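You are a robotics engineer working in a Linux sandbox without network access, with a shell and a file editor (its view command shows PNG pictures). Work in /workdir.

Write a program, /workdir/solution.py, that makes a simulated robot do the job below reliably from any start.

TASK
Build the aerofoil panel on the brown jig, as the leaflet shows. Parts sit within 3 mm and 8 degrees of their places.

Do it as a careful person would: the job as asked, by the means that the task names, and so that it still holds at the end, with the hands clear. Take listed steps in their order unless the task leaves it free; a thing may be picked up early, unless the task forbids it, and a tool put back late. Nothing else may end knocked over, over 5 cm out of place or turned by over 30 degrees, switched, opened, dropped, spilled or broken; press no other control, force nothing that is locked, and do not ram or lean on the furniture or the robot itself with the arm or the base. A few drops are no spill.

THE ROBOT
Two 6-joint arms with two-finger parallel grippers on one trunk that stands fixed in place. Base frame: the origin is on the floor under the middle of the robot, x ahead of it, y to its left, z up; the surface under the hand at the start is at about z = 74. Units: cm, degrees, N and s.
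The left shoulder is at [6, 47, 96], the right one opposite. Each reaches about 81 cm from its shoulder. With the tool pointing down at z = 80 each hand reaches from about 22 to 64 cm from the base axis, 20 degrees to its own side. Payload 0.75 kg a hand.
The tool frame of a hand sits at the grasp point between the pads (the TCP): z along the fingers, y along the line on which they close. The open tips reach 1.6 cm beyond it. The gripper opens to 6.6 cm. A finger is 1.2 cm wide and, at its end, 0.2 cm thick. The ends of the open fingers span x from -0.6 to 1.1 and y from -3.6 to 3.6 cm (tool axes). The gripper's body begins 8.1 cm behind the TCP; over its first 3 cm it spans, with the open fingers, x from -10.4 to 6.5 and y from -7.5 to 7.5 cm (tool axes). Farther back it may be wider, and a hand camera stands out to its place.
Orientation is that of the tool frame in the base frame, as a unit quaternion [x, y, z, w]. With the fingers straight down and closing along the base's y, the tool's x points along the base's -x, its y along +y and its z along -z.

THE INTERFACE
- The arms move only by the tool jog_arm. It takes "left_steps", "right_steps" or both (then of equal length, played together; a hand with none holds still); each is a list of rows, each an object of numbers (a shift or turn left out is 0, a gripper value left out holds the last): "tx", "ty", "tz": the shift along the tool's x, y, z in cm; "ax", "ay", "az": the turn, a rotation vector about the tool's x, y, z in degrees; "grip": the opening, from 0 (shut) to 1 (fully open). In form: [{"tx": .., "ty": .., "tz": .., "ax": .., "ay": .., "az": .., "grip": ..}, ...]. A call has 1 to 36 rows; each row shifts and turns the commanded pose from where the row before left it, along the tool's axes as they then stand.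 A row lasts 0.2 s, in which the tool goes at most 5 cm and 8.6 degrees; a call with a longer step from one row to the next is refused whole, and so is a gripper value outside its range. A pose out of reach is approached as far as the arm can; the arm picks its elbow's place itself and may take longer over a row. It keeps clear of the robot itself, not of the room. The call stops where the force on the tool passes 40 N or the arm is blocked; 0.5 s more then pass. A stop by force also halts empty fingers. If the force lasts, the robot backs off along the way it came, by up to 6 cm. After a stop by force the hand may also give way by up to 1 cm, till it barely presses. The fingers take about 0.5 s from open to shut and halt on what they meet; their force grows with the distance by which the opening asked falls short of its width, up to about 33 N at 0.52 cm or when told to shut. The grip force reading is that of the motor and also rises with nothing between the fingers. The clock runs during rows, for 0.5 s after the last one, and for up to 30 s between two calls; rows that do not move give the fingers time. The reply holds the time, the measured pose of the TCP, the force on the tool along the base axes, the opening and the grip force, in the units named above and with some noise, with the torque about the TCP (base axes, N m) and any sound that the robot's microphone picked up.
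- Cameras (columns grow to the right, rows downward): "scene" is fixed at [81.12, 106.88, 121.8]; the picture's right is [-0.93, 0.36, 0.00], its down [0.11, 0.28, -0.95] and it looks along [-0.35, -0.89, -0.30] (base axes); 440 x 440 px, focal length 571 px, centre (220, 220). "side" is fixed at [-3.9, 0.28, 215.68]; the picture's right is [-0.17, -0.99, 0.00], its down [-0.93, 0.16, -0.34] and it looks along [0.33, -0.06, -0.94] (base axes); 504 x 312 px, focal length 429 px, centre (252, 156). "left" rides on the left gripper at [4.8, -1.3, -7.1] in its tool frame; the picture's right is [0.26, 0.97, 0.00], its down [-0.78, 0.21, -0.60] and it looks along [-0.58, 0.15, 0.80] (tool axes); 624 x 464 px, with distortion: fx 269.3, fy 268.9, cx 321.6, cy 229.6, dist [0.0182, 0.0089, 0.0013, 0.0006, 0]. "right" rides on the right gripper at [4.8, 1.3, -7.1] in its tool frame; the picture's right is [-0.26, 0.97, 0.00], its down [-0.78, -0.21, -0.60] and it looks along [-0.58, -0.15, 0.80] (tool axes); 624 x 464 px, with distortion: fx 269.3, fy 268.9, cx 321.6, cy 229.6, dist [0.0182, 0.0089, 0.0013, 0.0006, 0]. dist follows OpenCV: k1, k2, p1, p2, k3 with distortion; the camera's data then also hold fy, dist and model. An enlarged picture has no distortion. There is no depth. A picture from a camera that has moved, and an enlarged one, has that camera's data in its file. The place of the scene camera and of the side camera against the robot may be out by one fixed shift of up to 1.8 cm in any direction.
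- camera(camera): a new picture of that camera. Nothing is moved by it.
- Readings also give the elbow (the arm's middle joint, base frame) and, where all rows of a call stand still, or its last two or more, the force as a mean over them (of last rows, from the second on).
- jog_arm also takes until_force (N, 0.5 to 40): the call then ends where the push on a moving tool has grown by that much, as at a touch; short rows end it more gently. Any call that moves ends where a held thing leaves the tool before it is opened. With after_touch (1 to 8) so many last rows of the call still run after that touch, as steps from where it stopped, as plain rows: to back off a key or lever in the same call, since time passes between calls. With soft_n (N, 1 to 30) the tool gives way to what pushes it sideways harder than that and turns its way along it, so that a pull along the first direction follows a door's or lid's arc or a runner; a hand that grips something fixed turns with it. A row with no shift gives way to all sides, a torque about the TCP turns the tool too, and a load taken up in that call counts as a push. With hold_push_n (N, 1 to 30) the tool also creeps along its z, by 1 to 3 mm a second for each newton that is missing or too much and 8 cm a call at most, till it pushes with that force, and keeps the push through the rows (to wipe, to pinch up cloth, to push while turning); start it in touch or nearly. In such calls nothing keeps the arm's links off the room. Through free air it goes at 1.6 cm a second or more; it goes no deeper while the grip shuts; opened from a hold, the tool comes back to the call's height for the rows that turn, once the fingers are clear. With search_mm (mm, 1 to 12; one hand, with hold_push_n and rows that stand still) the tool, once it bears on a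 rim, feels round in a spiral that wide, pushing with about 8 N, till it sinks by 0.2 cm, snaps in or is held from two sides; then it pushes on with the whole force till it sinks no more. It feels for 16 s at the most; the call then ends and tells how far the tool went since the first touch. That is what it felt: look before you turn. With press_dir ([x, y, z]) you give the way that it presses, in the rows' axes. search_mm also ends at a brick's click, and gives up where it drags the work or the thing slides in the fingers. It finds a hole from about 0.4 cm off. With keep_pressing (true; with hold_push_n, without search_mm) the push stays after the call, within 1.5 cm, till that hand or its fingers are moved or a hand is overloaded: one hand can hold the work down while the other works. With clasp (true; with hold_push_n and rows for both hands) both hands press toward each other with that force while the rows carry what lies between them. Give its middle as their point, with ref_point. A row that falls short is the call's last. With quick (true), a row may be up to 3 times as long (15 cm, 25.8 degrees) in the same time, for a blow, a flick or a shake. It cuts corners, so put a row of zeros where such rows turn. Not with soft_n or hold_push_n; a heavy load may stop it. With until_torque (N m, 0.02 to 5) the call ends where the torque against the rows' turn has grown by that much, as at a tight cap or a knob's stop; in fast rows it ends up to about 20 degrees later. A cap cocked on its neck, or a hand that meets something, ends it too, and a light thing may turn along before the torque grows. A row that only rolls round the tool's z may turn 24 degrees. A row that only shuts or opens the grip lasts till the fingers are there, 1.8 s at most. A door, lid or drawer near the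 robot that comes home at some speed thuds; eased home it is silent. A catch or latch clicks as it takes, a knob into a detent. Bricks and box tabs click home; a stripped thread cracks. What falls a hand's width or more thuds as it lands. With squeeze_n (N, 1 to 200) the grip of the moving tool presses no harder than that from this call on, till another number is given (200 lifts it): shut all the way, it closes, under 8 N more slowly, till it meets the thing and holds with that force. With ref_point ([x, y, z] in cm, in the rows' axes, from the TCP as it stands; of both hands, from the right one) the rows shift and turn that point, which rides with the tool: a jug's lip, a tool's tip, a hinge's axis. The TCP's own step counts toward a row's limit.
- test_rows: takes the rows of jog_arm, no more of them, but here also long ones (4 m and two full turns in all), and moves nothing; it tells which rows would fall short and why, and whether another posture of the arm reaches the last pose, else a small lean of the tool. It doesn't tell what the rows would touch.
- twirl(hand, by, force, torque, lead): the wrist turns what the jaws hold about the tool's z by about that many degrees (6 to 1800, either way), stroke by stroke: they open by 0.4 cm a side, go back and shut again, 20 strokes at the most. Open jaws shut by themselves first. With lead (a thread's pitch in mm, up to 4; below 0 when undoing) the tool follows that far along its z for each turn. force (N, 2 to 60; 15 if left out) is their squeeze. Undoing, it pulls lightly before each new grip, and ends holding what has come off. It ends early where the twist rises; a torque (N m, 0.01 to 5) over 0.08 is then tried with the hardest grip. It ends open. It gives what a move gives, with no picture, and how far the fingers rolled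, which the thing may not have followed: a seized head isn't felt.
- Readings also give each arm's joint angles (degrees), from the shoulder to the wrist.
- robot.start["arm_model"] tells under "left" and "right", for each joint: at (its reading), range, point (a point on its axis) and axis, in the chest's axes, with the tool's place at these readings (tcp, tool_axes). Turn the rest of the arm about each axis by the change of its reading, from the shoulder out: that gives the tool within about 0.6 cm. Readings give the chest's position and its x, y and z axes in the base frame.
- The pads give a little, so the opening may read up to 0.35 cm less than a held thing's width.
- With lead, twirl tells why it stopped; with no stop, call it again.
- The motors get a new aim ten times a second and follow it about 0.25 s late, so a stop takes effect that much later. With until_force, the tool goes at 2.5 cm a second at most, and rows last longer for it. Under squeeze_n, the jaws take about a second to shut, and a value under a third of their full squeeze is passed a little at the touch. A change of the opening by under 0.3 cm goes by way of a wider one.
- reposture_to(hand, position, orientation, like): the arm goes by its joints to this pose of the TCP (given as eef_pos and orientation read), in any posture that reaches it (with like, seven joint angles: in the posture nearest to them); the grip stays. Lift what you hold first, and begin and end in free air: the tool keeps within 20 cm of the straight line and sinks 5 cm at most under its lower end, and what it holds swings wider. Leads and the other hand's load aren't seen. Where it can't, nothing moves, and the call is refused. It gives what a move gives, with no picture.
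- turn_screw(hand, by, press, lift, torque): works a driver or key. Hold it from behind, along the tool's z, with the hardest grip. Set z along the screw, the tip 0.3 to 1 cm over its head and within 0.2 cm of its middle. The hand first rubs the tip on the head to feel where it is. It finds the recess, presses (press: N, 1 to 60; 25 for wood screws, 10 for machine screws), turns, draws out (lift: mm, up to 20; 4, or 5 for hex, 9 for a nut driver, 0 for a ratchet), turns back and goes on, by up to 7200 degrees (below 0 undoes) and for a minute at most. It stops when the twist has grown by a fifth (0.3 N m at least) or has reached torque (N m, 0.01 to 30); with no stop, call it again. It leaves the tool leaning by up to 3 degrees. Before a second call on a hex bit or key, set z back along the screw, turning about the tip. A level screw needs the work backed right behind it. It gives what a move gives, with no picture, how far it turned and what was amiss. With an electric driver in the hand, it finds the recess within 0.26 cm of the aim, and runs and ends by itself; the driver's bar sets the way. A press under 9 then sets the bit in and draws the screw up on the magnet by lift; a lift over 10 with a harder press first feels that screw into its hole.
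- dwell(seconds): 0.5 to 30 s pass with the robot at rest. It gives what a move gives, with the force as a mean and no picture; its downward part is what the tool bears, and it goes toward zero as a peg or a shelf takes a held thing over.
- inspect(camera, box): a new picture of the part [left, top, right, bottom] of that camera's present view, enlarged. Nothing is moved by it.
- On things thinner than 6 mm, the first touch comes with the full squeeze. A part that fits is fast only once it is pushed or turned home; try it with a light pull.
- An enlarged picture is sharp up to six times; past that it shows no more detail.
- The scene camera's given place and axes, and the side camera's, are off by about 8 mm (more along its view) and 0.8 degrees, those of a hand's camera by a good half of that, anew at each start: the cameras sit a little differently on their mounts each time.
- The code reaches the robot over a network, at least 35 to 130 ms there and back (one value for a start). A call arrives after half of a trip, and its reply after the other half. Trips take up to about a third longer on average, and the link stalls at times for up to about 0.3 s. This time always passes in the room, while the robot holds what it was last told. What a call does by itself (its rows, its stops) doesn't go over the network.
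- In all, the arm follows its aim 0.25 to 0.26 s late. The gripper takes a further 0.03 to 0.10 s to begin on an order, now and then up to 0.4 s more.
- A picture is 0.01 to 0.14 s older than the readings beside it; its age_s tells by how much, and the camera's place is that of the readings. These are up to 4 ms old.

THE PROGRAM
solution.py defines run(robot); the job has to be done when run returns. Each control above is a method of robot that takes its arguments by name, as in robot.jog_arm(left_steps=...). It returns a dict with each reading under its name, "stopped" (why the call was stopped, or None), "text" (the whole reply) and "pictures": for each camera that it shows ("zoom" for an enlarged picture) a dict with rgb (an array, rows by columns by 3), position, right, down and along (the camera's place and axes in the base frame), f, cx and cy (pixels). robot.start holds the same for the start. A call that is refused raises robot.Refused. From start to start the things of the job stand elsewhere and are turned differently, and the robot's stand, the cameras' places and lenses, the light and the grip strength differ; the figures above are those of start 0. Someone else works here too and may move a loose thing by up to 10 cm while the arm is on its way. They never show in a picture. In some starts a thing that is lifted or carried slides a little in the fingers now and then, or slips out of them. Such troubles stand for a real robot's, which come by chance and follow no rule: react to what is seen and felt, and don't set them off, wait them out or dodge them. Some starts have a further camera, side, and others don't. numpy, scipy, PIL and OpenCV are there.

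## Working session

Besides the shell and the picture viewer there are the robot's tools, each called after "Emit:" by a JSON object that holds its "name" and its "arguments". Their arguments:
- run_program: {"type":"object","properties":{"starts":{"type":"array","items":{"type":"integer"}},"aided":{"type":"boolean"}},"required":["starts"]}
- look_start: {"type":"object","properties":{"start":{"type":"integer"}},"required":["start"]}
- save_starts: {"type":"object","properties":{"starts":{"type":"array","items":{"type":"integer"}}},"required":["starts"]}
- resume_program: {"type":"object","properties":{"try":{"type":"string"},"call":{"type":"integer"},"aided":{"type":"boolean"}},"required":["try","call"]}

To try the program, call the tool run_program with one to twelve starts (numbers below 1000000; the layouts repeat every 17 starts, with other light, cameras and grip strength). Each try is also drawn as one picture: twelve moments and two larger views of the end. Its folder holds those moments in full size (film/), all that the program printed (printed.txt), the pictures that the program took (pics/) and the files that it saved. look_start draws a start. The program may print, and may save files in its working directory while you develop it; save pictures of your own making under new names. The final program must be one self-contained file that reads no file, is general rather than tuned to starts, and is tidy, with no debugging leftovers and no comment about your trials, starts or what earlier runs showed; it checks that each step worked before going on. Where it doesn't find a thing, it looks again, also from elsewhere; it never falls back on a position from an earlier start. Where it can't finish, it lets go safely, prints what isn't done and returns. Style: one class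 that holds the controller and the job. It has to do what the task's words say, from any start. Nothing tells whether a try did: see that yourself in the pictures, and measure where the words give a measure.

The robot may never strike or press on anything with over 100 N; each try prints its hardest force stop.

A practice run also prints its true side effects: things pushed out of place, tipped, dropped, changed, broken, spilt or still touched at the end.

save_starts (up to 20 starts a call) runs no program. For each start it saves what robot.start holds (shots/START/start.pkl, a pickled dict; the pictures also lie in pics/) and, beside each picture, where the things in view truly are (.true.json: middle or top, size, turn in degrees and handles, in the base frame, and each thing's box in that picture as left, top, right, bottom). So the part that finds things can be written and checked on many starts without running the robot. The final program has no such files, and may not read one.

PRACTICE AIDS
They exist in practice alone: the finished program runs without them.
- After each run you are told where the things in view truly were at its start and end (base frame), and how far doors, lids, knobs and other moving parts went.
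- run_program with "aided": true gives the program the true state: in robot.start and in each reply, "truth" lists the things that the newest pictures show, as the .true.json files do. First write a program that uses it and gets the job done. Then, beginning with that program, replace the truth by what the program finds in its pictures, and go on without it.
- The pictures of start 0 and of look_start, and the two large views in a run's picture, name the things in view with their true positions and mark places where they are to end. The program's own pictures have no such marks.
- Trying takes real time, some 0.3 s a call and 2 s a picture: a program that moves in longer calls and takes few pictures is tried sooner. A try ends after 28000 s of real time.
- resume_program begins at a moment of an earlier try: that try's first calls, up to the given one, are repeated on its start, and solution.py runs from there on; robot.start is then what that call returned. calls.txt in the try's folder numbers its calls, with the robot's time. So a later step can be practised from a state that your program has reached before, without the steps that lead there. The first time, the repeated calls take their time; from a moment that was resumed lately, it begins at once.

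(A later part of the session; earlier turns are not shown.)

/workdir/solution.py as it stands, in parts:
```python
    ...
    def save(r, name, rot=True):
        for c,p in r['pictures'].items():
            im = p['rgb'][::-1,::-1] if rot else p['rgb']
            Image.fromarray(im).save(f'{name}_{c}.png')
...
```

Emit:
{"name": "run_program", "arguments": {"starts": [0]}}

```text
start 0: the program ran to its end; ended at 10 s after 11 calls; force stops 0; side effects: none; picture: runs/004_start0/film.png
truly, at the start (base frame, cm): plywood rib middle [48.0, 34.1, 76.3], turned -90.0 degrees; plywood rib middle [48.0, 31.5, 76.3], turned -90.0 degrees; end rib middle [48.0, 28.9, 76.3], turned -90.0 degrees; plywood rib middle [48.0, 26.3, 76.3], turned -90.0 degrees; plywood rib middle [48.0, 23.7, 76.3], turned -90.0 degrees; plywood rib middle [48.0, 21.1, 76.3], turned -90.0 degrees; end rib middle [48.0, 18.5, 76.3], turned -90.0 degrees; plywood rib middle [48.0, 15.9, 76.3], turned -90.0 degrees; spruce spar middle [26.0, -8.5, 74.4], turned -88.0 degrees; spruce spar middle [35.1, -8.0, 75.6], turned -90.0 degrees; carbon tube middle [32.2, -8.0, 75.6], turned -90.0 degrees; foam nose block middle [58.3, -56.4, 75.3], turned -106.0 degrees; foam nose block middle [71.0, -41.4, 75.3], turned 154.0 degrees; foam nose block middle [33.4, -57.6, 75.3], turned 123.0 degrees; foam nose block middle [57.2, -36.3, 75.3], turned 99.0 degrees; foam nose block middle [42.7, -57.1, 75.3], turned 92.0 degrees
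truly, at the end (base frame, cm): plywood rib middle [48.0, 34.1, 76.3], turned -90.0 degrees; plywood rib middle [48.0, 31.5, 76.3], turned -90.0 degrees; end rib middle [48.0, 28.9, 76.3], turned -90.0 degrees; plywood rib middle [48.0, 26.3, 76.3], turned -90.0 degrees; plywood rib middle [48.0, 23.7, 76.3], turned -90.0 degrees; plywood rib middle [48.0, 21.1, 76.3], turned -90.0 degrees; end rib middle [48.0, 18.5, 76.3], turned -90.0 degrees; plywood rib middle [48.0, 15.9, 76.3], turned -90.0 degrees; spruce spar middle [26.0, -8.5, 74.4], turned -88.0 degrees; spruce spar middle [35.1, -8.0, 75.6], turned -90.0 degrees; carbon tube middle [32.2, -8.0, 75.6], turned -90.0 degrees; foam nose block middle [58.3, -56.4, 75.3], turned -106.0 degrees; foam nose block middle [71.0, -41.4, 75.3], turned 154.0 degrees; foam nose block middle [33.4, -57.6, 75.3], turned 123.0 degrees; foam nose block middle [57.2, -36.3, 75.3], turned 99.0 degrees; foam nose block middle [42.7, -57.1, 75.3], turned 92.0 degrees
```

```bash
cd /workdir; mkdir -p tmp; cat > mont.py <<'EOF'
import sys
from PIL import Image, ImageDraw
def mont(files,out,cols=2,scale=1.0,label=True):
    ims=[Image.open(f).convert('RGB') for f in files]
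    if scale!=1: ims=[i.resize((int(i.width*scale),int(i.height*scale)),Image.LANCZOS) for i in ims]
    w=max(i.width for i in ims);h=max(i.height for i in ims)
    rows=(len(ims)+cols-1)//cols
    M=Image.new('RGB',(w*cols,h*rows))
    for k,i in enumerate(ims):
        M.paste(i,((k%cols)*w,(k//cols)*h))
        if label: ImageDraw.Draw(M).text(((k%cols)*w+3,(k//cols)*h+3),files[k][-40:],fill=(255,255,0))
    M.save(out)
if __name__=='__main__':
    mont(sys.argv[4:],sys.argv[1],int(sys.argv[2]),float(sys.argv[3]))
EOF
R=runs/004_start0; python3 mont.py tmp/m.png 2 1 $R/p1_zoom.png $R/p2_zoom.png $R/p5_zoom.png $R/p8_zoom.png $R/p9_zoom.png;  python3 mont.py tmp/m2.png 2 1 $R/e1_right.png $R/e2_right.png
```

```text
(no output)
```

View /workdir/tmp/m.png

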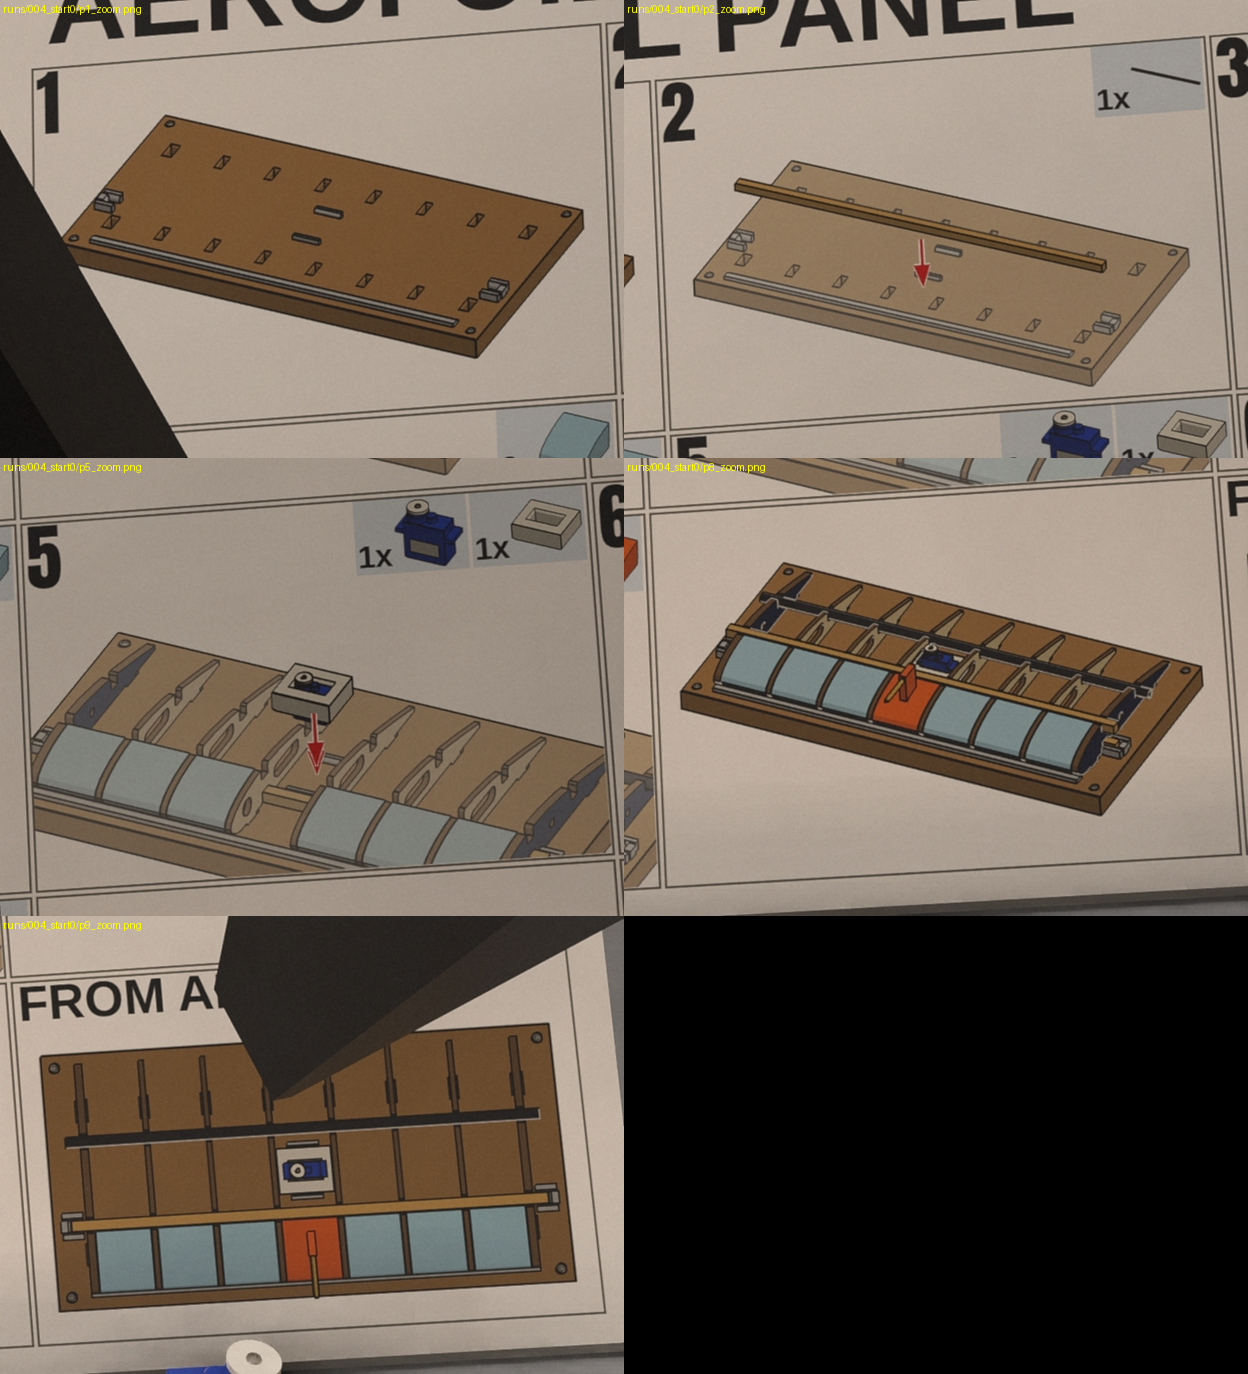

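View /workdir/tmp/m2.png

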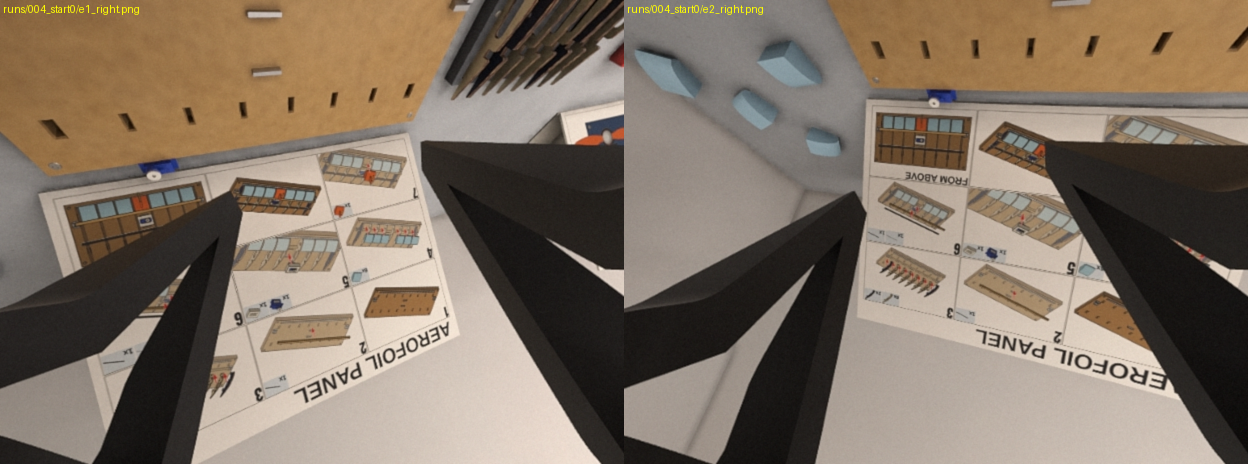

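```bash
cd /workdir; cat > solution.py <<'EOF'
import numpy as np
from PIL import Image
from scipy.spatial.transform import Rotation as Rot

def run(robot):
    st = robot.start
    def save(r, name, rot=True):
        for c,p in r['pictures'].items():
            im = p['rgb'][::-1,::-1] if rot else p['rgb']
            Image.fromarray(im).save(f'{name}_{c}.png')
    r = robot.jog_arm(right_steps=[{'tx':-2,'ty':2,'ay':0}]*5+[{'tz':1.5}]*4)
    r = robot.jog_arm(right_steps=[{'ay':-4, 'az':-2}]*7)
    save(robot.inspect(camera='right', box=[318,150,366,190]),'p8b')
    save(robot.inspect(camera='right', box=[200,150,250,190]),'p9b')
    r = robot.jog_arm(right_steps=[{'ax':-3}]*7)
    save(robot.inspect(camera='right', box=[318,140,420,220]),'p7')
    save(robot.inspect(camera='right', box=[338,205,432,285]),'p4')
    r = robot.jog_arm(right_steps=[{'ax':6}]*7)
    save(robot.inspect(camera='right', box=[240,175,340,252]),'p6')
    save(robot.inspect(camera='right', box=[232,240,336,315]),'p3')
    save(robot.inspect(camera='right', box=[245,105,350,185]),'p9')
EOF
```

```text
(no output)
```

Emit:
{"name": "run_program", "arguments": {"starts": [0]}}

```text
start 0: the program ran to its end; ended at 11 s after 11 calls; force stops 0; side effects: none; picture: runs/005_start0/film.png
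truly, at the start (base frame, cm): plywood rib middle [48.0, 34.1, 76.3], turned -90.0 degrees; plywood rib middle [48.0, 31.5, 76.3], turned -90.0 degrees; end rib middle [48.0, 28.9, 76.3], turned -90.0 degrees; plywood rib middle [48.0, 26.3, 76.3], turned -90.0 degrees; plywood rib middle [48.0, 23.7, 76.3], turned -90.0 degrees; plywood rib middle [48.0, 21.1, 76.3], turned -90.0 degrees; end rib middle [48.0, 18.5, 76.3], turned -90.0 degrees; plywood rib middle [48.0, 15.9, 76.3], turned -90.0 degrees; spruce spar middle [26.0, -8.5, 74.4], turned -88.0 degrees; spruce spar middle [35.1, -8.0, 75.6], turned -90.0 degrees; carbon tube middle [32.2, -8.0, 75.6], turned -90.0 degrees; foam nose block middle [58.3, -56.4, 75.3], turned -106.0 degrees; foam nose block middle [71.0, -41.4, 75.3], turned 154.0 degrees; foam nose block middle [33.4, -57.6, 75.3], turned 123.0 degrees; foam nose block middle [57.2, -36.3, 75.3], turned 99.0 degrees; foam nose block middle [42.7, -57.1, 75.3], turned 92.0 degrees
truly, at the end (base frame, cm): plywood rib middle [48.0, 34.1, 76.3], turned -90.0 degrees; plywood rib middle [48.0, 31.5, 76.3], turned -90.0 degrees; end rib middle [48.0, 28.9, 76.3], turned -90.0 degrees; plywood rib middle [48.0, 26.3, 76.3], turned -90.0 degrees; plywood rib middle [48.0, 23.7, 76.3], turned -90.0 degrees; plywood rib middle [48.0, 21.1, 76.3], turned -90.0 degrees; end rib middle [48.0, 18.5, 76.3], turned -90.0 degrees; plywood rib middle [48.0, 15.9, 76.3], turned -90.0 degrees; spruce spar middle [26.0, -8.5, 74.4], turned -88.0 degrees; spruce spar middle [35.1, -8.0, 75.6], turned -90.0 degrees; carbon tube middle [32.2, -8.0, 75.6], turned -90.0 degrees; foam nose block middle [58.3, -56.4, 75.3], turned -106.0 degrees; foam nose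 block middle [71.0, -41.4, 75.3], turned 154.0 degrees; foam nose block middle [33.4, -57.6, 75.3], turned 123.0 degrees; foam nose block middle [57.2, -36.3, 75.3], turned 99.0 degrees; foam nose block middle [42.7, -57.1, 75.3], turned 92.0 degrees
```

```bash
cd /workdir; R=runs/005_start0; python3 mont.py tmp/m.png 2 1 $R/p3_zoom.png $R/p4_zoom.png $R/p6_zoom.png $R/p7_zoom.png $R/p8b_zoom.png $R/p9_zoom.png
```

```text
(no output)
```

View /workdir/tmp/m.png

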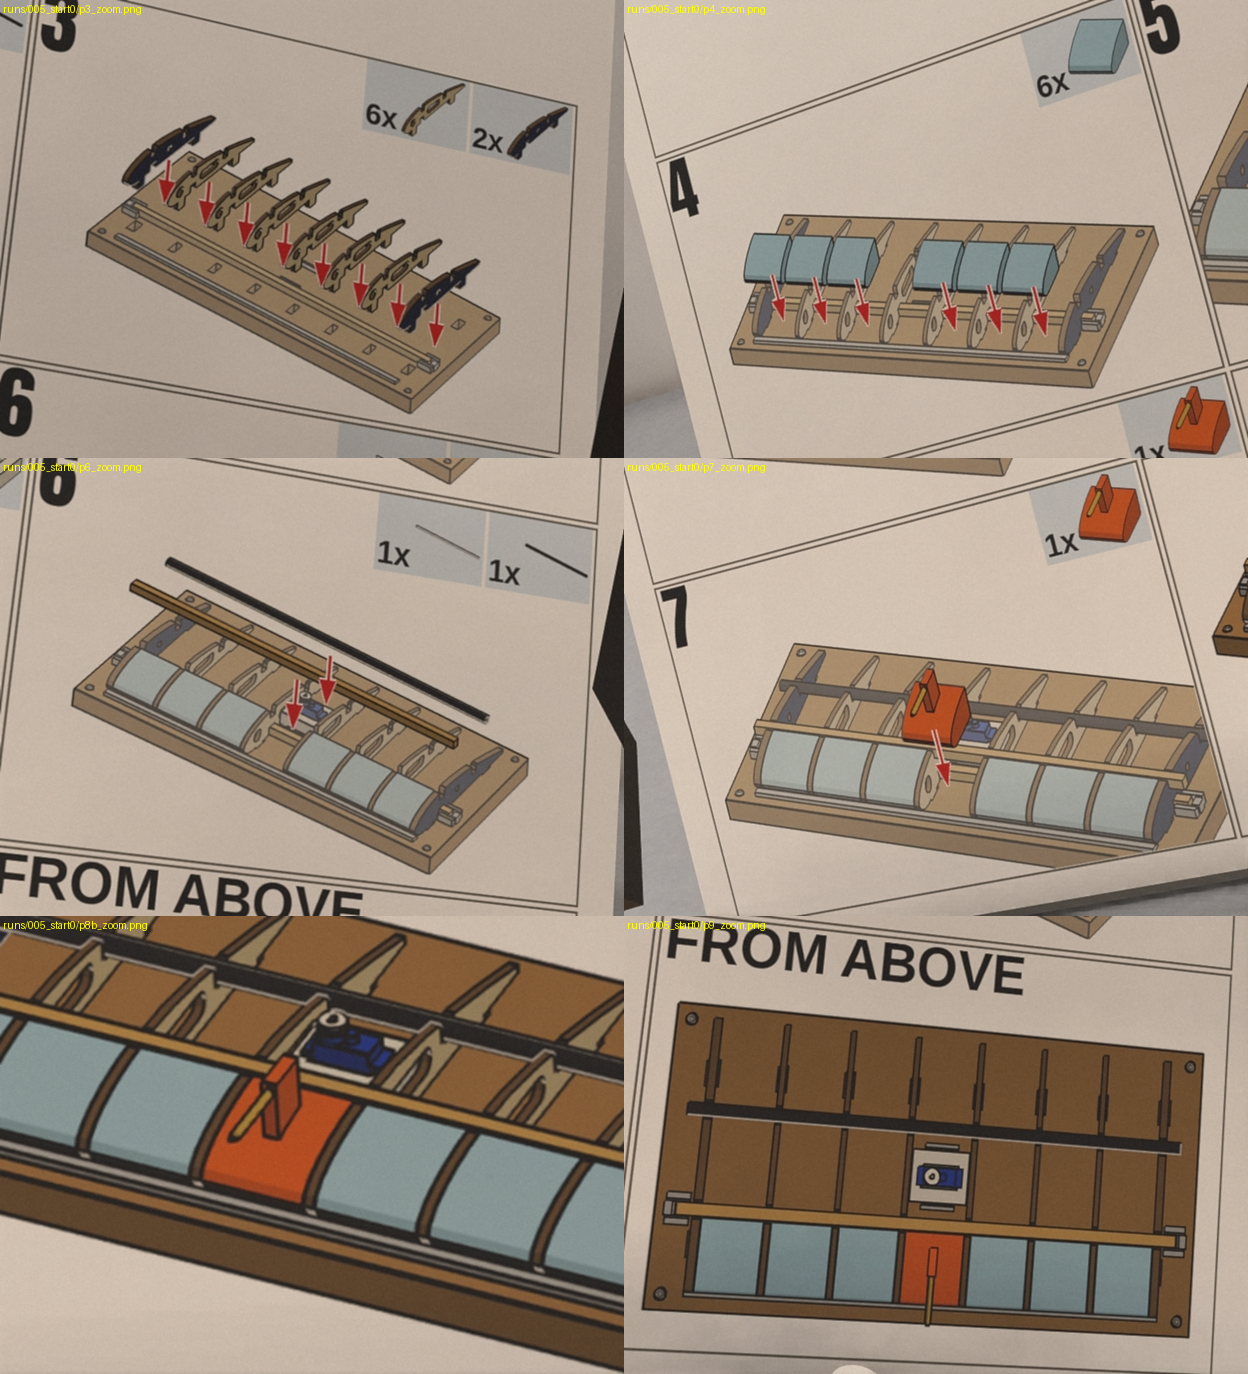

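```bash
cd /workdir; python3 -c "
import pickle,numpy as np
from scipy.spatial.transform import Rotation as Rot
np.set_printoptions(precision=3,suppress=True,linewidth=200)
for s in range(17):
    d=pickle.load(open(f'shots/{s}/start.pkl','rb'))
    out=[]
    for h in ['left','right']:
        R=Rot.from_quat(d[h+'_orientation']).as_matrix(); p=np.array(d[h+'_eef_pos']); c=d['pictures'][h]
        out+= [R.T@(c['position']-p), R.T@c['along'], c['f']]
    print(s,*out)
"; python3 mont.py tmp/m.png 3 1 $(for s in 1 2 3 5 8 10 12 13 15; do echo shots/$s/pics/000_side.png; done)
```

```text
0 [ 4.798 -1.377 -7.101] [-0.575  0.152  0.804] 269.3 [ 4.778  1.274 -7.03 ] [-0.576 -0.153  0.803] 269.3
1 [ 4.891 -1.181 -7.114] [-0.576  0.152  0.803] 269.3 [ 4.836  1.297 -7.042] [-0.576 -0.154  0.803] 269.3
2 [ 4.691 -1.35  -7.1  ] [-0.577  0.152  0.802] 269.3 [ 4.769  1.286 -7.015] [-0.577 -0.154  0.802] 269.3
3 [ 4.792 -1.347 -7.091] [-0.576  0.152  0.803] 269.3 [ 4.786  1.269 -7.037] [-0.576 -0.154  0.803] 269.3
4 [ 4.725 -1.296 -7.122] [-0.578  0.152  0.802] 269.3 [ 4.778  1.308 -7.068] [-0.578 -0.154  0.802] 269.3
5 [ 4.775 -1.18  -7.116] [-0.577  0.152  0.802] 269.3 [ 4.78   1.295 -7.03 ] [-0.578 -0.154  0.802] 269.3
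6 [ 4.906 -1.303 -7.091] [-0.577  0.151  0.803] 269.3 [ 4.838  1.22  -7.051] [-0.577 -0.154  0.802] 269.3
7 [ 4.891 -1.317 -7.1  ] [-0.575  0.155  0.803] 269.3 [ 4.852  1.245 -6.999] [-0.577 -0.152  0.803] 269.3
8 [ 4.9   -1.277 -7.108] [-0.578  0.153  0.801] 269.3 [ 4.849  1.233 -7.044] [-0.578 -0.153  0.802] 269.3
9 [ 4.785 -1.342 -7.095] [-0.577  0.154  0.802] 269.3 [ 4.761  1.257 -7.052] [-0.576 -0.151  0.804] 269.3
10 [ 4.804 -1.371 -7.109] [-0.579  0.152  0.801] 269.3 [ 4.816  1.264 -7.049] [-0.579 -0.154  0.801] 269.3
11 [ 4.806 -1.181 -7.115] [-0.576  0.152  0.803] 269.3 [ 4.822  1.285 -7.066] [-0.577 -0.154  0.802] 269.3
12 [ 4.884 -1.247 -7.098] [-0.576  0.152  0.803] 269.3 [ 4.836  1.254 -7.049] [-0.576 -0.153  0.803] 269.3
13 [ 4.711 -1.246 -7.13 ] [-0.574  0.152  0.805] 269.3 [ 4.811  1.318 -7.037] [-0.575 -0.154  0.803] 269.3
14 [ 4.857 -1.317 -7.08 ] [-0.577  0.153  0.802] 269.3 [ 4.812  1.247 -7.053] [-0.578 -0.154  0.801] 269.3
15 [ 4.867 -1.207 -7.108] [-0.578  0.153  0.802] 269.3 [ 4.848  1.26  -7.022] [-0.578 -0.152  0.802] 269.3
16 [ 4.812 -1.156 -7.098] [-0.578  0.153  0.801] 269.3 [ 4.859  1.291 -7.049] [-0.578 -0.154  0.802] 269.3
```

View /workdir/tmp/m.png

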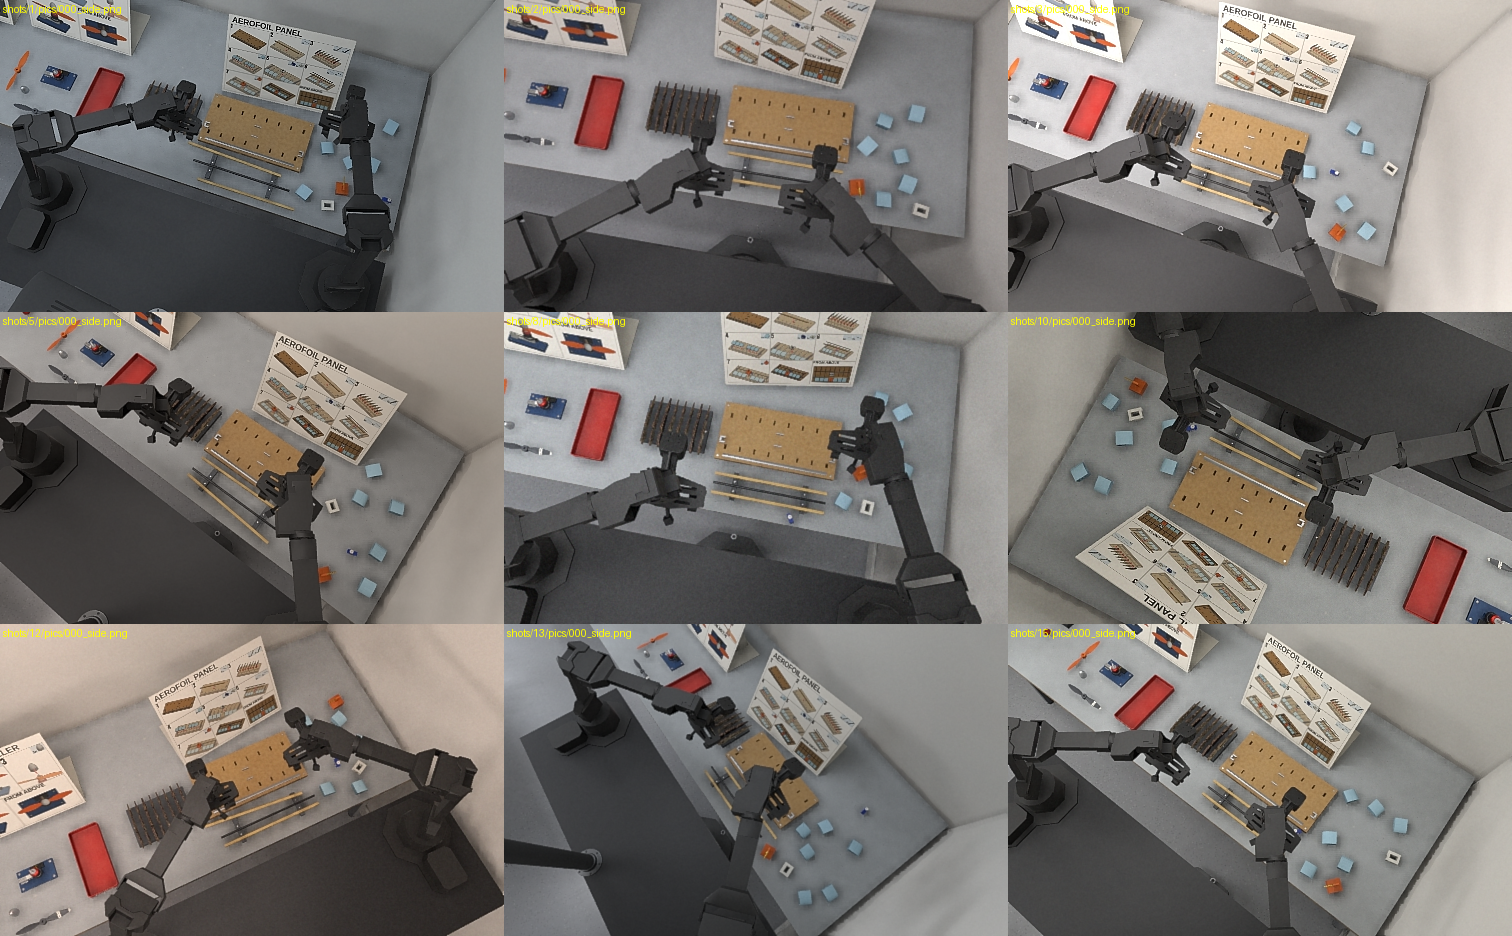

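```bash
cd /workdir; mkdir -p dev; cat > dev/exp_base.py <<'EOF'
import numpy as np, pickle, time
import cv2
from PIL import Image
from scipy.spatial.transform import Rotation as Rot
R0=np.diag([-1.,1,-1])
def rot(axis,deg): return Rot.from_euler(axis,deg,degrees=True).as_matrix()
def ori(yaw=0,fwd=0,side=0):
    # fwd: fingers lean toward +x; side: fingers lean toward +y (before yaw)
    return rot('z',yaw)@rot('x',side)@rot('y',-fwd)@R0
class X:
    def __init__(s,robot):
        s.r=robot; s.last=robot.start; s.log=[]; s.cmd={}
        for h in ('left','right'):
            s.cmd[h]=s.meas(h)
        s.log.append(dict(kind='start',rep={k:v for k,v in robot.start.items()}))
    def meas(s,h):
        return np.array(s.last[h+'_eef_pos']),Rot.from_quat(s.last[h+'_orientation']).as_matrix()
    def rows(s,h,p,R,step=3.,ang=6.,n=None,grip=None):
        p0,Rc=s.cmd[h]; p=np.array(p,float)
        rv=Rot.from_matrix(Rc.T@R).as_rotvec()
        if n is None: n=max(1,int(np.ceil(max(np.linalg.norm(p-p0)/step,np.degrees(np.linalg.norm(rv))/ang))))
        out=[];dR=Rot.from_rotvec(rv/n).as_matrix()
        for i in range(n):
            t=Rc.T@(p-p0)/n; a=np.degrees(rv/n)
            row=dict(tx=t[0],ty=t[1],tz=t[2],ax=a[0],ay=a[1],az=a[2])
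            if grip is not None: row['grip']=grip
            out.append({k:float(v) for k,v in row.items()}); Rc=Rc@dR
        s.cmd[h]=(p,R)
        return out
    def jog(s,h,rows,**kw):
        for i in range(0,len(rows),36):
            s.last=s.r.jog_arm(**{h+'_steps':rows[i:i+36]},**kw)
            s.log.append(dict(kind='jog',hand=h,cmd=s.cmd[h],rep={k:v for k,v in s.last.items() if k!='pictures'}))
            if s.last['stopped'] or 'out of reach' in s.last['text']: print('!!',s.last['stopped'],[l for l in s.last['text'].split('\n') if 'reach' in l or 'stop' in l])
        return s.last
    def go(s,h,p,R=None,step=3.,ang=6.,n=None,grip=None,hold=0,**kw):
        if R is None: R=s.cmd[h][1]
        return s.jog(h,s.rows(h,p,R,step,ang,n,grip)+[{}]*hold,**kw)
    def grip(s,h,g,**kw): return s.jog(h,[{'grip':g}],**kw)
    def pic(s,cam,name,box=None):
        r=s.r.camera(camera=cam) if box is None else s.r.inspect(camera=cam,box=[int(b) for b in box])
        p=list(r['pictures'].values())[0]
        s.log.append(dict(kind='pic',cam=cam,name=name,box=box,pic=p,truth=r.get('truth'),rep={k:v for k,v in s.last.items() if k!='pictures'}))
        Image.fromarray(p['rgb']).save(name+'.png')
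        return p
    def show(s,h,tag=''):
        p,R=s.meas(h); pc,Rc=s.cmd[h]
        print(tag,h,'t',s.last['time'],'pos',p.round(2),'err',(p-pc).round(2),'rerr',np.degrees(Rot.from_matrix(R@Rc.T).as_rotvec()).round(2),'F',s.last[h+'_force'],'w',s.last[h+'_grip_width'])
    def done(s): pickle.dump(s.log,open('log.pkl','wb'))
EOF
cat > dev/e1.py <<'EOF'
def run(robot):
    x=X(robot); t0=time.time()
    x.go('left',[30,25,100],ori())
    poses=[((40,-8,92),ori()),((44,-8,90),ori(0,-15)),((40,-16,88),ori(0,0)),((44,-20,84),ori(0,0)),((44,-10,84),ori(0,15)),((46,-4,84),ori(0,30)),
      ((44,-14,88),ori(45,0)),((48,-16,88),ori(90,0)),((48,-14,86),ori(90,25)),((48,-18,88),ori(45,0)),((44,-8,88),ori(0,0,25)),((44,-8,88),ori(-45,0)),((48,-8,88),ori(-90,0,0)),((44,-10,92),ori(-45,0)),((40,-8,92),ori())]
    for i,(p,R) in enumerate(poses):
        x.go('right',p,R,hold=2); x.show('right',i); x.pic('right',f'r{i:02d}')
    print('real',time.time()-t0)
    x.go('right',[35,-30,98],ori())
    poses=[((40,4,92),ori()),((44,4,84),ori(0,0)),((44,0,84),ori(0,25)),((44,4,86),ori(-45,0)),((48,8,88),ori(-90,0)),((48,4,88),ori(-90,25)),((40,22,90),ori(0,0)),((44,24,85),ori(0,0))]
    for i,(p,R) in enumerate(poses):
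        x.go('left',p,R,hold=2); x.show('left',i); x.pic('left',f'l{i:02d}')
    print('real',time.time()-t0)
    x.done()
EOF
cat dev/exp_base.py dev/e1.py > solution.py
```

```text
(no output)
```

Emit:
{"name": "run_program", "arguments": {"starts": [0], "aided": true}}

```text
start 0: the program ran to its end; ended at 66 s after 48 calls; force stops 0; side effects: none; picture: runs/006_start0/film.png
truly, at the start (base frame, cm): plywood rib middle [48.0, 34.1, 76.3], turned -90.0 degrees; plywood rib middle [48.0, 31.5, 76.3], turned -90.0 degrees; end rib middle [48.0, 28.9, 76.3], turned -90.0 degrees; plywood rib middle [48.0, 26.3, 76.3], turned -90.0 degrees; plywood rib middle [48.0, 23.7, 76.3], turned -90.0 degrees; plywood rib middle [48.0, 21.1, 76.3], turned -90.0 degrees; end rib middle [48.0, 18.5, 76.3], turned -90.0 degrees; plywood rib middle [48.0, 15.9, 76.3], turned -90.0 degrees; spruce spar middle [26.0, -8.5, 74.4], turned -88.0 degrees; spruce spar middle [35.1, -8.0, 75.6], turned -90.0 degrees; carbon tube middle [32.2, -8.0, 75.6], turned -90.0 degrees; foam nose block middle [58.3, -56.4, 75.3], turned -106.0 degrees; foam nose block middle [71.0, -41.4, 75.3], turned 154.0 degrees; foam nose block middle [33.4, -57.6, 75.3], turned 123.0 degrees; foam nose block middle [57.2, -36.3, 75.3], turned 99.0 degrees; foam nose block middle [42.7, -57.1, 75.3], turned 92.0 degrees
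truly, at the end (base frame, cm): plywood rib middle [48.0, 34.1, 76.3], turned -90.0 degrees; plywood rib middle [48.0, 31.5, 76.3], turned -90.0 degrees; end rib middle [48.0, 28.9, 76.3], turned -90.0 degrees; plywood rib middle [48.0, 26.3, 76.3], turned -90.0 degrees; plywood rib middle [48.0, 23.7, 76.3], turned -90.0 degrees; plywood rib middle [48.0, 21.1, 76.3], turned -90.0 degrees; end rib middle [48.0, 18.5, 76.3], turned -90.0 degrees; plywood rib middle [48.0, 15.9, 76.3], turned -90.0 degrees; spruce spar middle [26.0, -8.5, 74.4], turned -88.0 degrees; spruce spar middle [35.1, -8.0, 75.6], turned -90.0 degrees; carbon tube middle [32.2, -8.0, 75.6], turned -90.0 degrees; foam nose block middle [58.3, -56.4, 75.3], turned -106.0 degrees; foam nose block middle [71.0, -41.4, 75.3], turned 154.0 degrees; foam nose block middle [33.4, -57.6, 75.3], turned 123.0 degrees; foam nose block middle [57.2, -36.3, 75.3], turned 99.0 degrees; foam nose block middle [42.7, -57.1, 75.3], turned 92.0 degrees
.18  0.03] F [-14.8, -13.9, -1.1] w 6.6
2 right t 8.4 pos [ 40.15 -16.12  87.34] err [ 0.15 -0.12 -0.66] rerr [-0.57  0.69 -0.11] F [10.4, 7.9, -2.8] w 6.6
3 right t 10.4 pos [ 44.04 -19.73  84.56] err [0.04 0.27 0.56] rerr [ 0.34 -0.34 -0.23] F [-0.7, 0.4, 2.4] w 6.6
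4 right t 12.6 pos [ 43.98 -10.27  84.05] err [-0.02 -0.27  0.05] rerr [-0.34  0.3  -0.04] F [-6.6, -8.2, 1.1] w 6.6
5 right t 14.5 pos [46.1  -4.36 84.1 ] err [ 0.1  -0.36  0.1 ] rerr [-0.38  0.09 -0.34] F [-6.9, -10.2, 2.2] w 6.6
6 right t 17.6 pos [ 43.73 -13.98  87.18] err [-0.27  0.02 -0.82] rerr [-0.89  1.24 -0.33] F [-1.3, -1.0, -4.3] w 6.6
7 right t 20.6 pos [ 47.75 -15.82  88.15] err [-0.25  0.18  0.15] rerr [0.24 0.24 0.08] F [-11.8, -7.3, -0.9] w 6.6
8 right t 22.9 pos [ 47.84 -13.83  85.05] err [-0.16  0.17 -0.95] rerr [-0.68  0.84 -0.06] F [11.2, 7.7, -3.8] w 6.6
9 right t 26.0 pos [ 47.96 -18.18  88.06] err [-0.04 -0.18  0.06] rerr [-0.09  0.21  0.03] F [-10.4, -7.0, -0.1] w 6.6
10 right t 29.2 pos [44.22 -8.13 87.12] err [ 0.22 -0.13 -0.88] rerr [-0.76  0.86 -0.16] F [10.1, 8.4, -3.2] w 6.6
11 right t 32.3 pos [44.21 -8.32 88.08] err [ 0.21 -0.32  0.08] rerr [ 0.09  0.21 -0.28] F [-10.4, -11.8, -0.9] w 6.6
12 right t 35.3 pos [47.8  -7.77 88.04] err [-0.2   0.23  0.04] rerr [-0.32  0.32  0.65] F [-14.8, -13.1, -1.4] w 6.6
13 right t 38.2 pos [ 44.3  -10.04  90.93] err [ 0.3  -0.04 -1.07] rerr [-0.61  0.62 -0.8 ] F [11.9, 11.0, -0.7] w 6.6
14 right t 41.1 pos [40.28 -8.16 91.04] err [ 0.28 -0.16 -0.96] rerr [-0.92  0.57 -0.92] F [10.2, 12.5, -1.0] w 6.6
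real 19.58181667327881
0 left t 46.5 pos [40.01  4.21 92.06] err [0.01 0.21 0.06] rerr [-0.11  0.34 -0.11] F [-9.9, 14.2, -2.1] w 6.6
1 left t 48.4 pos [43.62  3.89 84.  ] err [-0.38 -0.11  0.  ] rerr [0.   0.34 0.  ] F [-11.8, 12.9, 0.5] w 6.6
2 left t 51.0 pos [44.07  0.22 82.85] err [ 0.07  0.22 -1.15] rerr [0.76 0.87 0.29] F [8.9, -13.1, -3.1] w 6.6
3 left t 54.1 pos [43.58  3.67 85.91] err [-0.42 -0.33 -0.09] rerr [-0.04  0.51 -0.28] F [-4.2, 4.8, 0.1] w 6.6
4 left t 57.0 pos [47.64  7.76 86.92] err [-0.36 -0.24 -1.08] rerr [0.41 1.05 0.32] F [12.4, -12.9, -0.9] w 6.6
5 left t 59.4 pos [47.63  3.82 86.64] err [-0.37 -0.18 -1.36] rerr [ 0.58  1.19 -0.26] F [14.3, -12.1, -1.9] w 6.6
6 left t 63.9 pos [39.82 21.62 89.42] err [-0.18 -0.38 -0.58] rerr [-0.23  0.92 -0.69] F [7.9, -7.0, -2.9] w 6.6
7 left t 65.8 pos [43.47 23.9  85.1 ] err [-0.53 -0.1   0.1 ] rerr [-0.34  0.69 -0.11] F [-9.0, 5.3, 1.4] w 6.6
real 32.74804353713989
```

```bash
cd /workdir; R=runs/006_start0; cat $R/printed.txt; python3 mont.py tmp/m.png 3 0.8 $R/r0[0-8].png;  python3 mont.py tmp/m2.png 3 0.8 $R/l0*.png $R/r12.png
```

```text
0 right t 4.3 pos [40.28 -8.35 92.23] err [ 0.28 -0.35  0.23] rerr [-0.23  0.11  0.11] F [-8.5, -11.1, -1.0] w 6.6
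1 right t 6.3 pos [44.15 -7.8  90.15] err [0.15 0.2  0.15] rerr [-0.23 -0.18  0.03] F [-14.8, -13.9, -1.1] w 6.6
2 right t 8.4 pos [ 40.15 -16.12  87.34] err [ 0.15 -0.12 -0.66] rerr [-0.57  0.69 -0.11] F [10.4, 7.9, -2.8] w 6.6
3 right t 10.4 pos [ 44.04 -19.73  84.56] err [0.04 0.27 0.56] rerr [ 0.34 -0.34 -0.23] F [-0.7, 0.4, 2.4] w 6.6
4 right t 12.6 pos [ 43.98 -10.27  84.05] err [-0.02 -0.27  0.05] rerr [-0.34  0.3  -0.04] F [-6.6, -8.2, 1.1] w 6.6
5 right t 14.5 pos [46.1  -4.36 84.1 ] err [ 0.1  -0.36  0.1 ] rerr [-0.38  0.09 -0.34] F [-6.9, -10.2, 2.2] w 6.6
6 right t 17.6 pos [ 43.73 -13.98  87.18] err [-0.27  0.02 -0.82] rerr [-0.89  1.24 -0.33] F [-1.3, -1.0, -4.3] w 6.6
7 right t 20.6 pos [ 47.75 -15.82  88.15] err [-0.25  0.18  0.15] rerr [0.24 0.24 0.08] F [-11.8, -7.3, -0.9] w 6.6
8 right t 22.9 pos [ 47.84 -13.83  85.05] err [-0.16  0.17 -0.95] rerr [-0.68  0.84 -0.06] F [11.2, 7.7, -3.8] w 6.6
9 right t 26.0 pos [ 47.96 -18.18  88.06] err [-0.04 -0.18  0.06] rerr [-0.09  0.21  0.03] F [-10.4, -7.0, -0.1] w 6.6
10 right t 29.2 pos [44.22 -8.13 87.12] err [ 0.22 -0.13 -0.88] rerr [-0.76  0.86 -0.16] F [10.1, 8.4, -3.2] w 6.6
11 right t 32.3 pos [44.21 -8.32 88.08] err [ 0.21 -0.32  0.08] rerr [ 0.09  0.21 -0.28] F [-10.4, -11.8, -0.9] w 6.6
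12 right t 35.3 pos [47.8  -7.77 88.04] err [-0.2   0.23  0.04] rerr [-0.32  0.32  0.65] F [-14.8, -13.1, -1.4] w 6.6
13 right t 38.2 pos [ 44.3  -10.04  90.93] err [ 0.3  -0.04 -1.07] rerr [-0.61  0.62 -0.8 ] F [11.9, 11.0, -0.7] w 6.6
14 right t 41.1 pos [40.28 -8.16 91.04] err [ 0.28 -0.16 -0.96] rerr [-0.92  0.57 -0.92] F [10.2, 12.5, -1.0] w 6.6
real 19.58181667327881
0 left t 46.5 pos [40.01  4.21 92.06] err [0.01 0.21 0.06] rerr [-0.11  0.34 -0.11] F [-9.9, 14.2, -2.1] w 6.6
1 left t 48.4 pos [43.62  3.89 84.  ] err [-0.38 -0.11  0.  ] rerr [0.   0.34 0.  ] F [-11.8, 12.9, 0.5] w 6.6
2 left t 51.0 pos [44.07  0.22 82.85] err [ 0.07  0.22 -1.15] rerr [0.76 0.87 0.29] F [8.9, -13.1, -3.1] w 6.6
3 left t 54.1 pos [43.58  3.67 85.91] err [-0.42 -0.33 -0.09] rerr [-0.04  0.51 -0.28] F [-4.2, 4.8, 0.1] w 6.6
4 left t 57.0 pos [47.64  7.76 86.92] err [-0.36 -0.24 -1.08] rerr [0.41 1.05 0.32] F [12.4, -12.9, -0.9] w 6.6
5 left t 59.4 pos [47.63  3.82 86.64] err [-0.37 -0.18 -1.36] rerr [ 0.58  1.19 -0.26] F [14.3, -12.1, -1.9] w 6.6
6 left t 63.9 pos [39.82 21.62 89.42] err [-0.18 -0.38 -0.58] rerr [-0.23  0.92 -0.69] F [7.9, -7.0, -2.9] w 6.6
7 left t 65.8 pos [43.47 23.9  85.1 ] err [-0.53 -0.1   0.1 ] rerr [-0.34  0.69 -0.11] F [-9.0, 5.3, 1.4] w 6.6
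real 32.74804353713989
```

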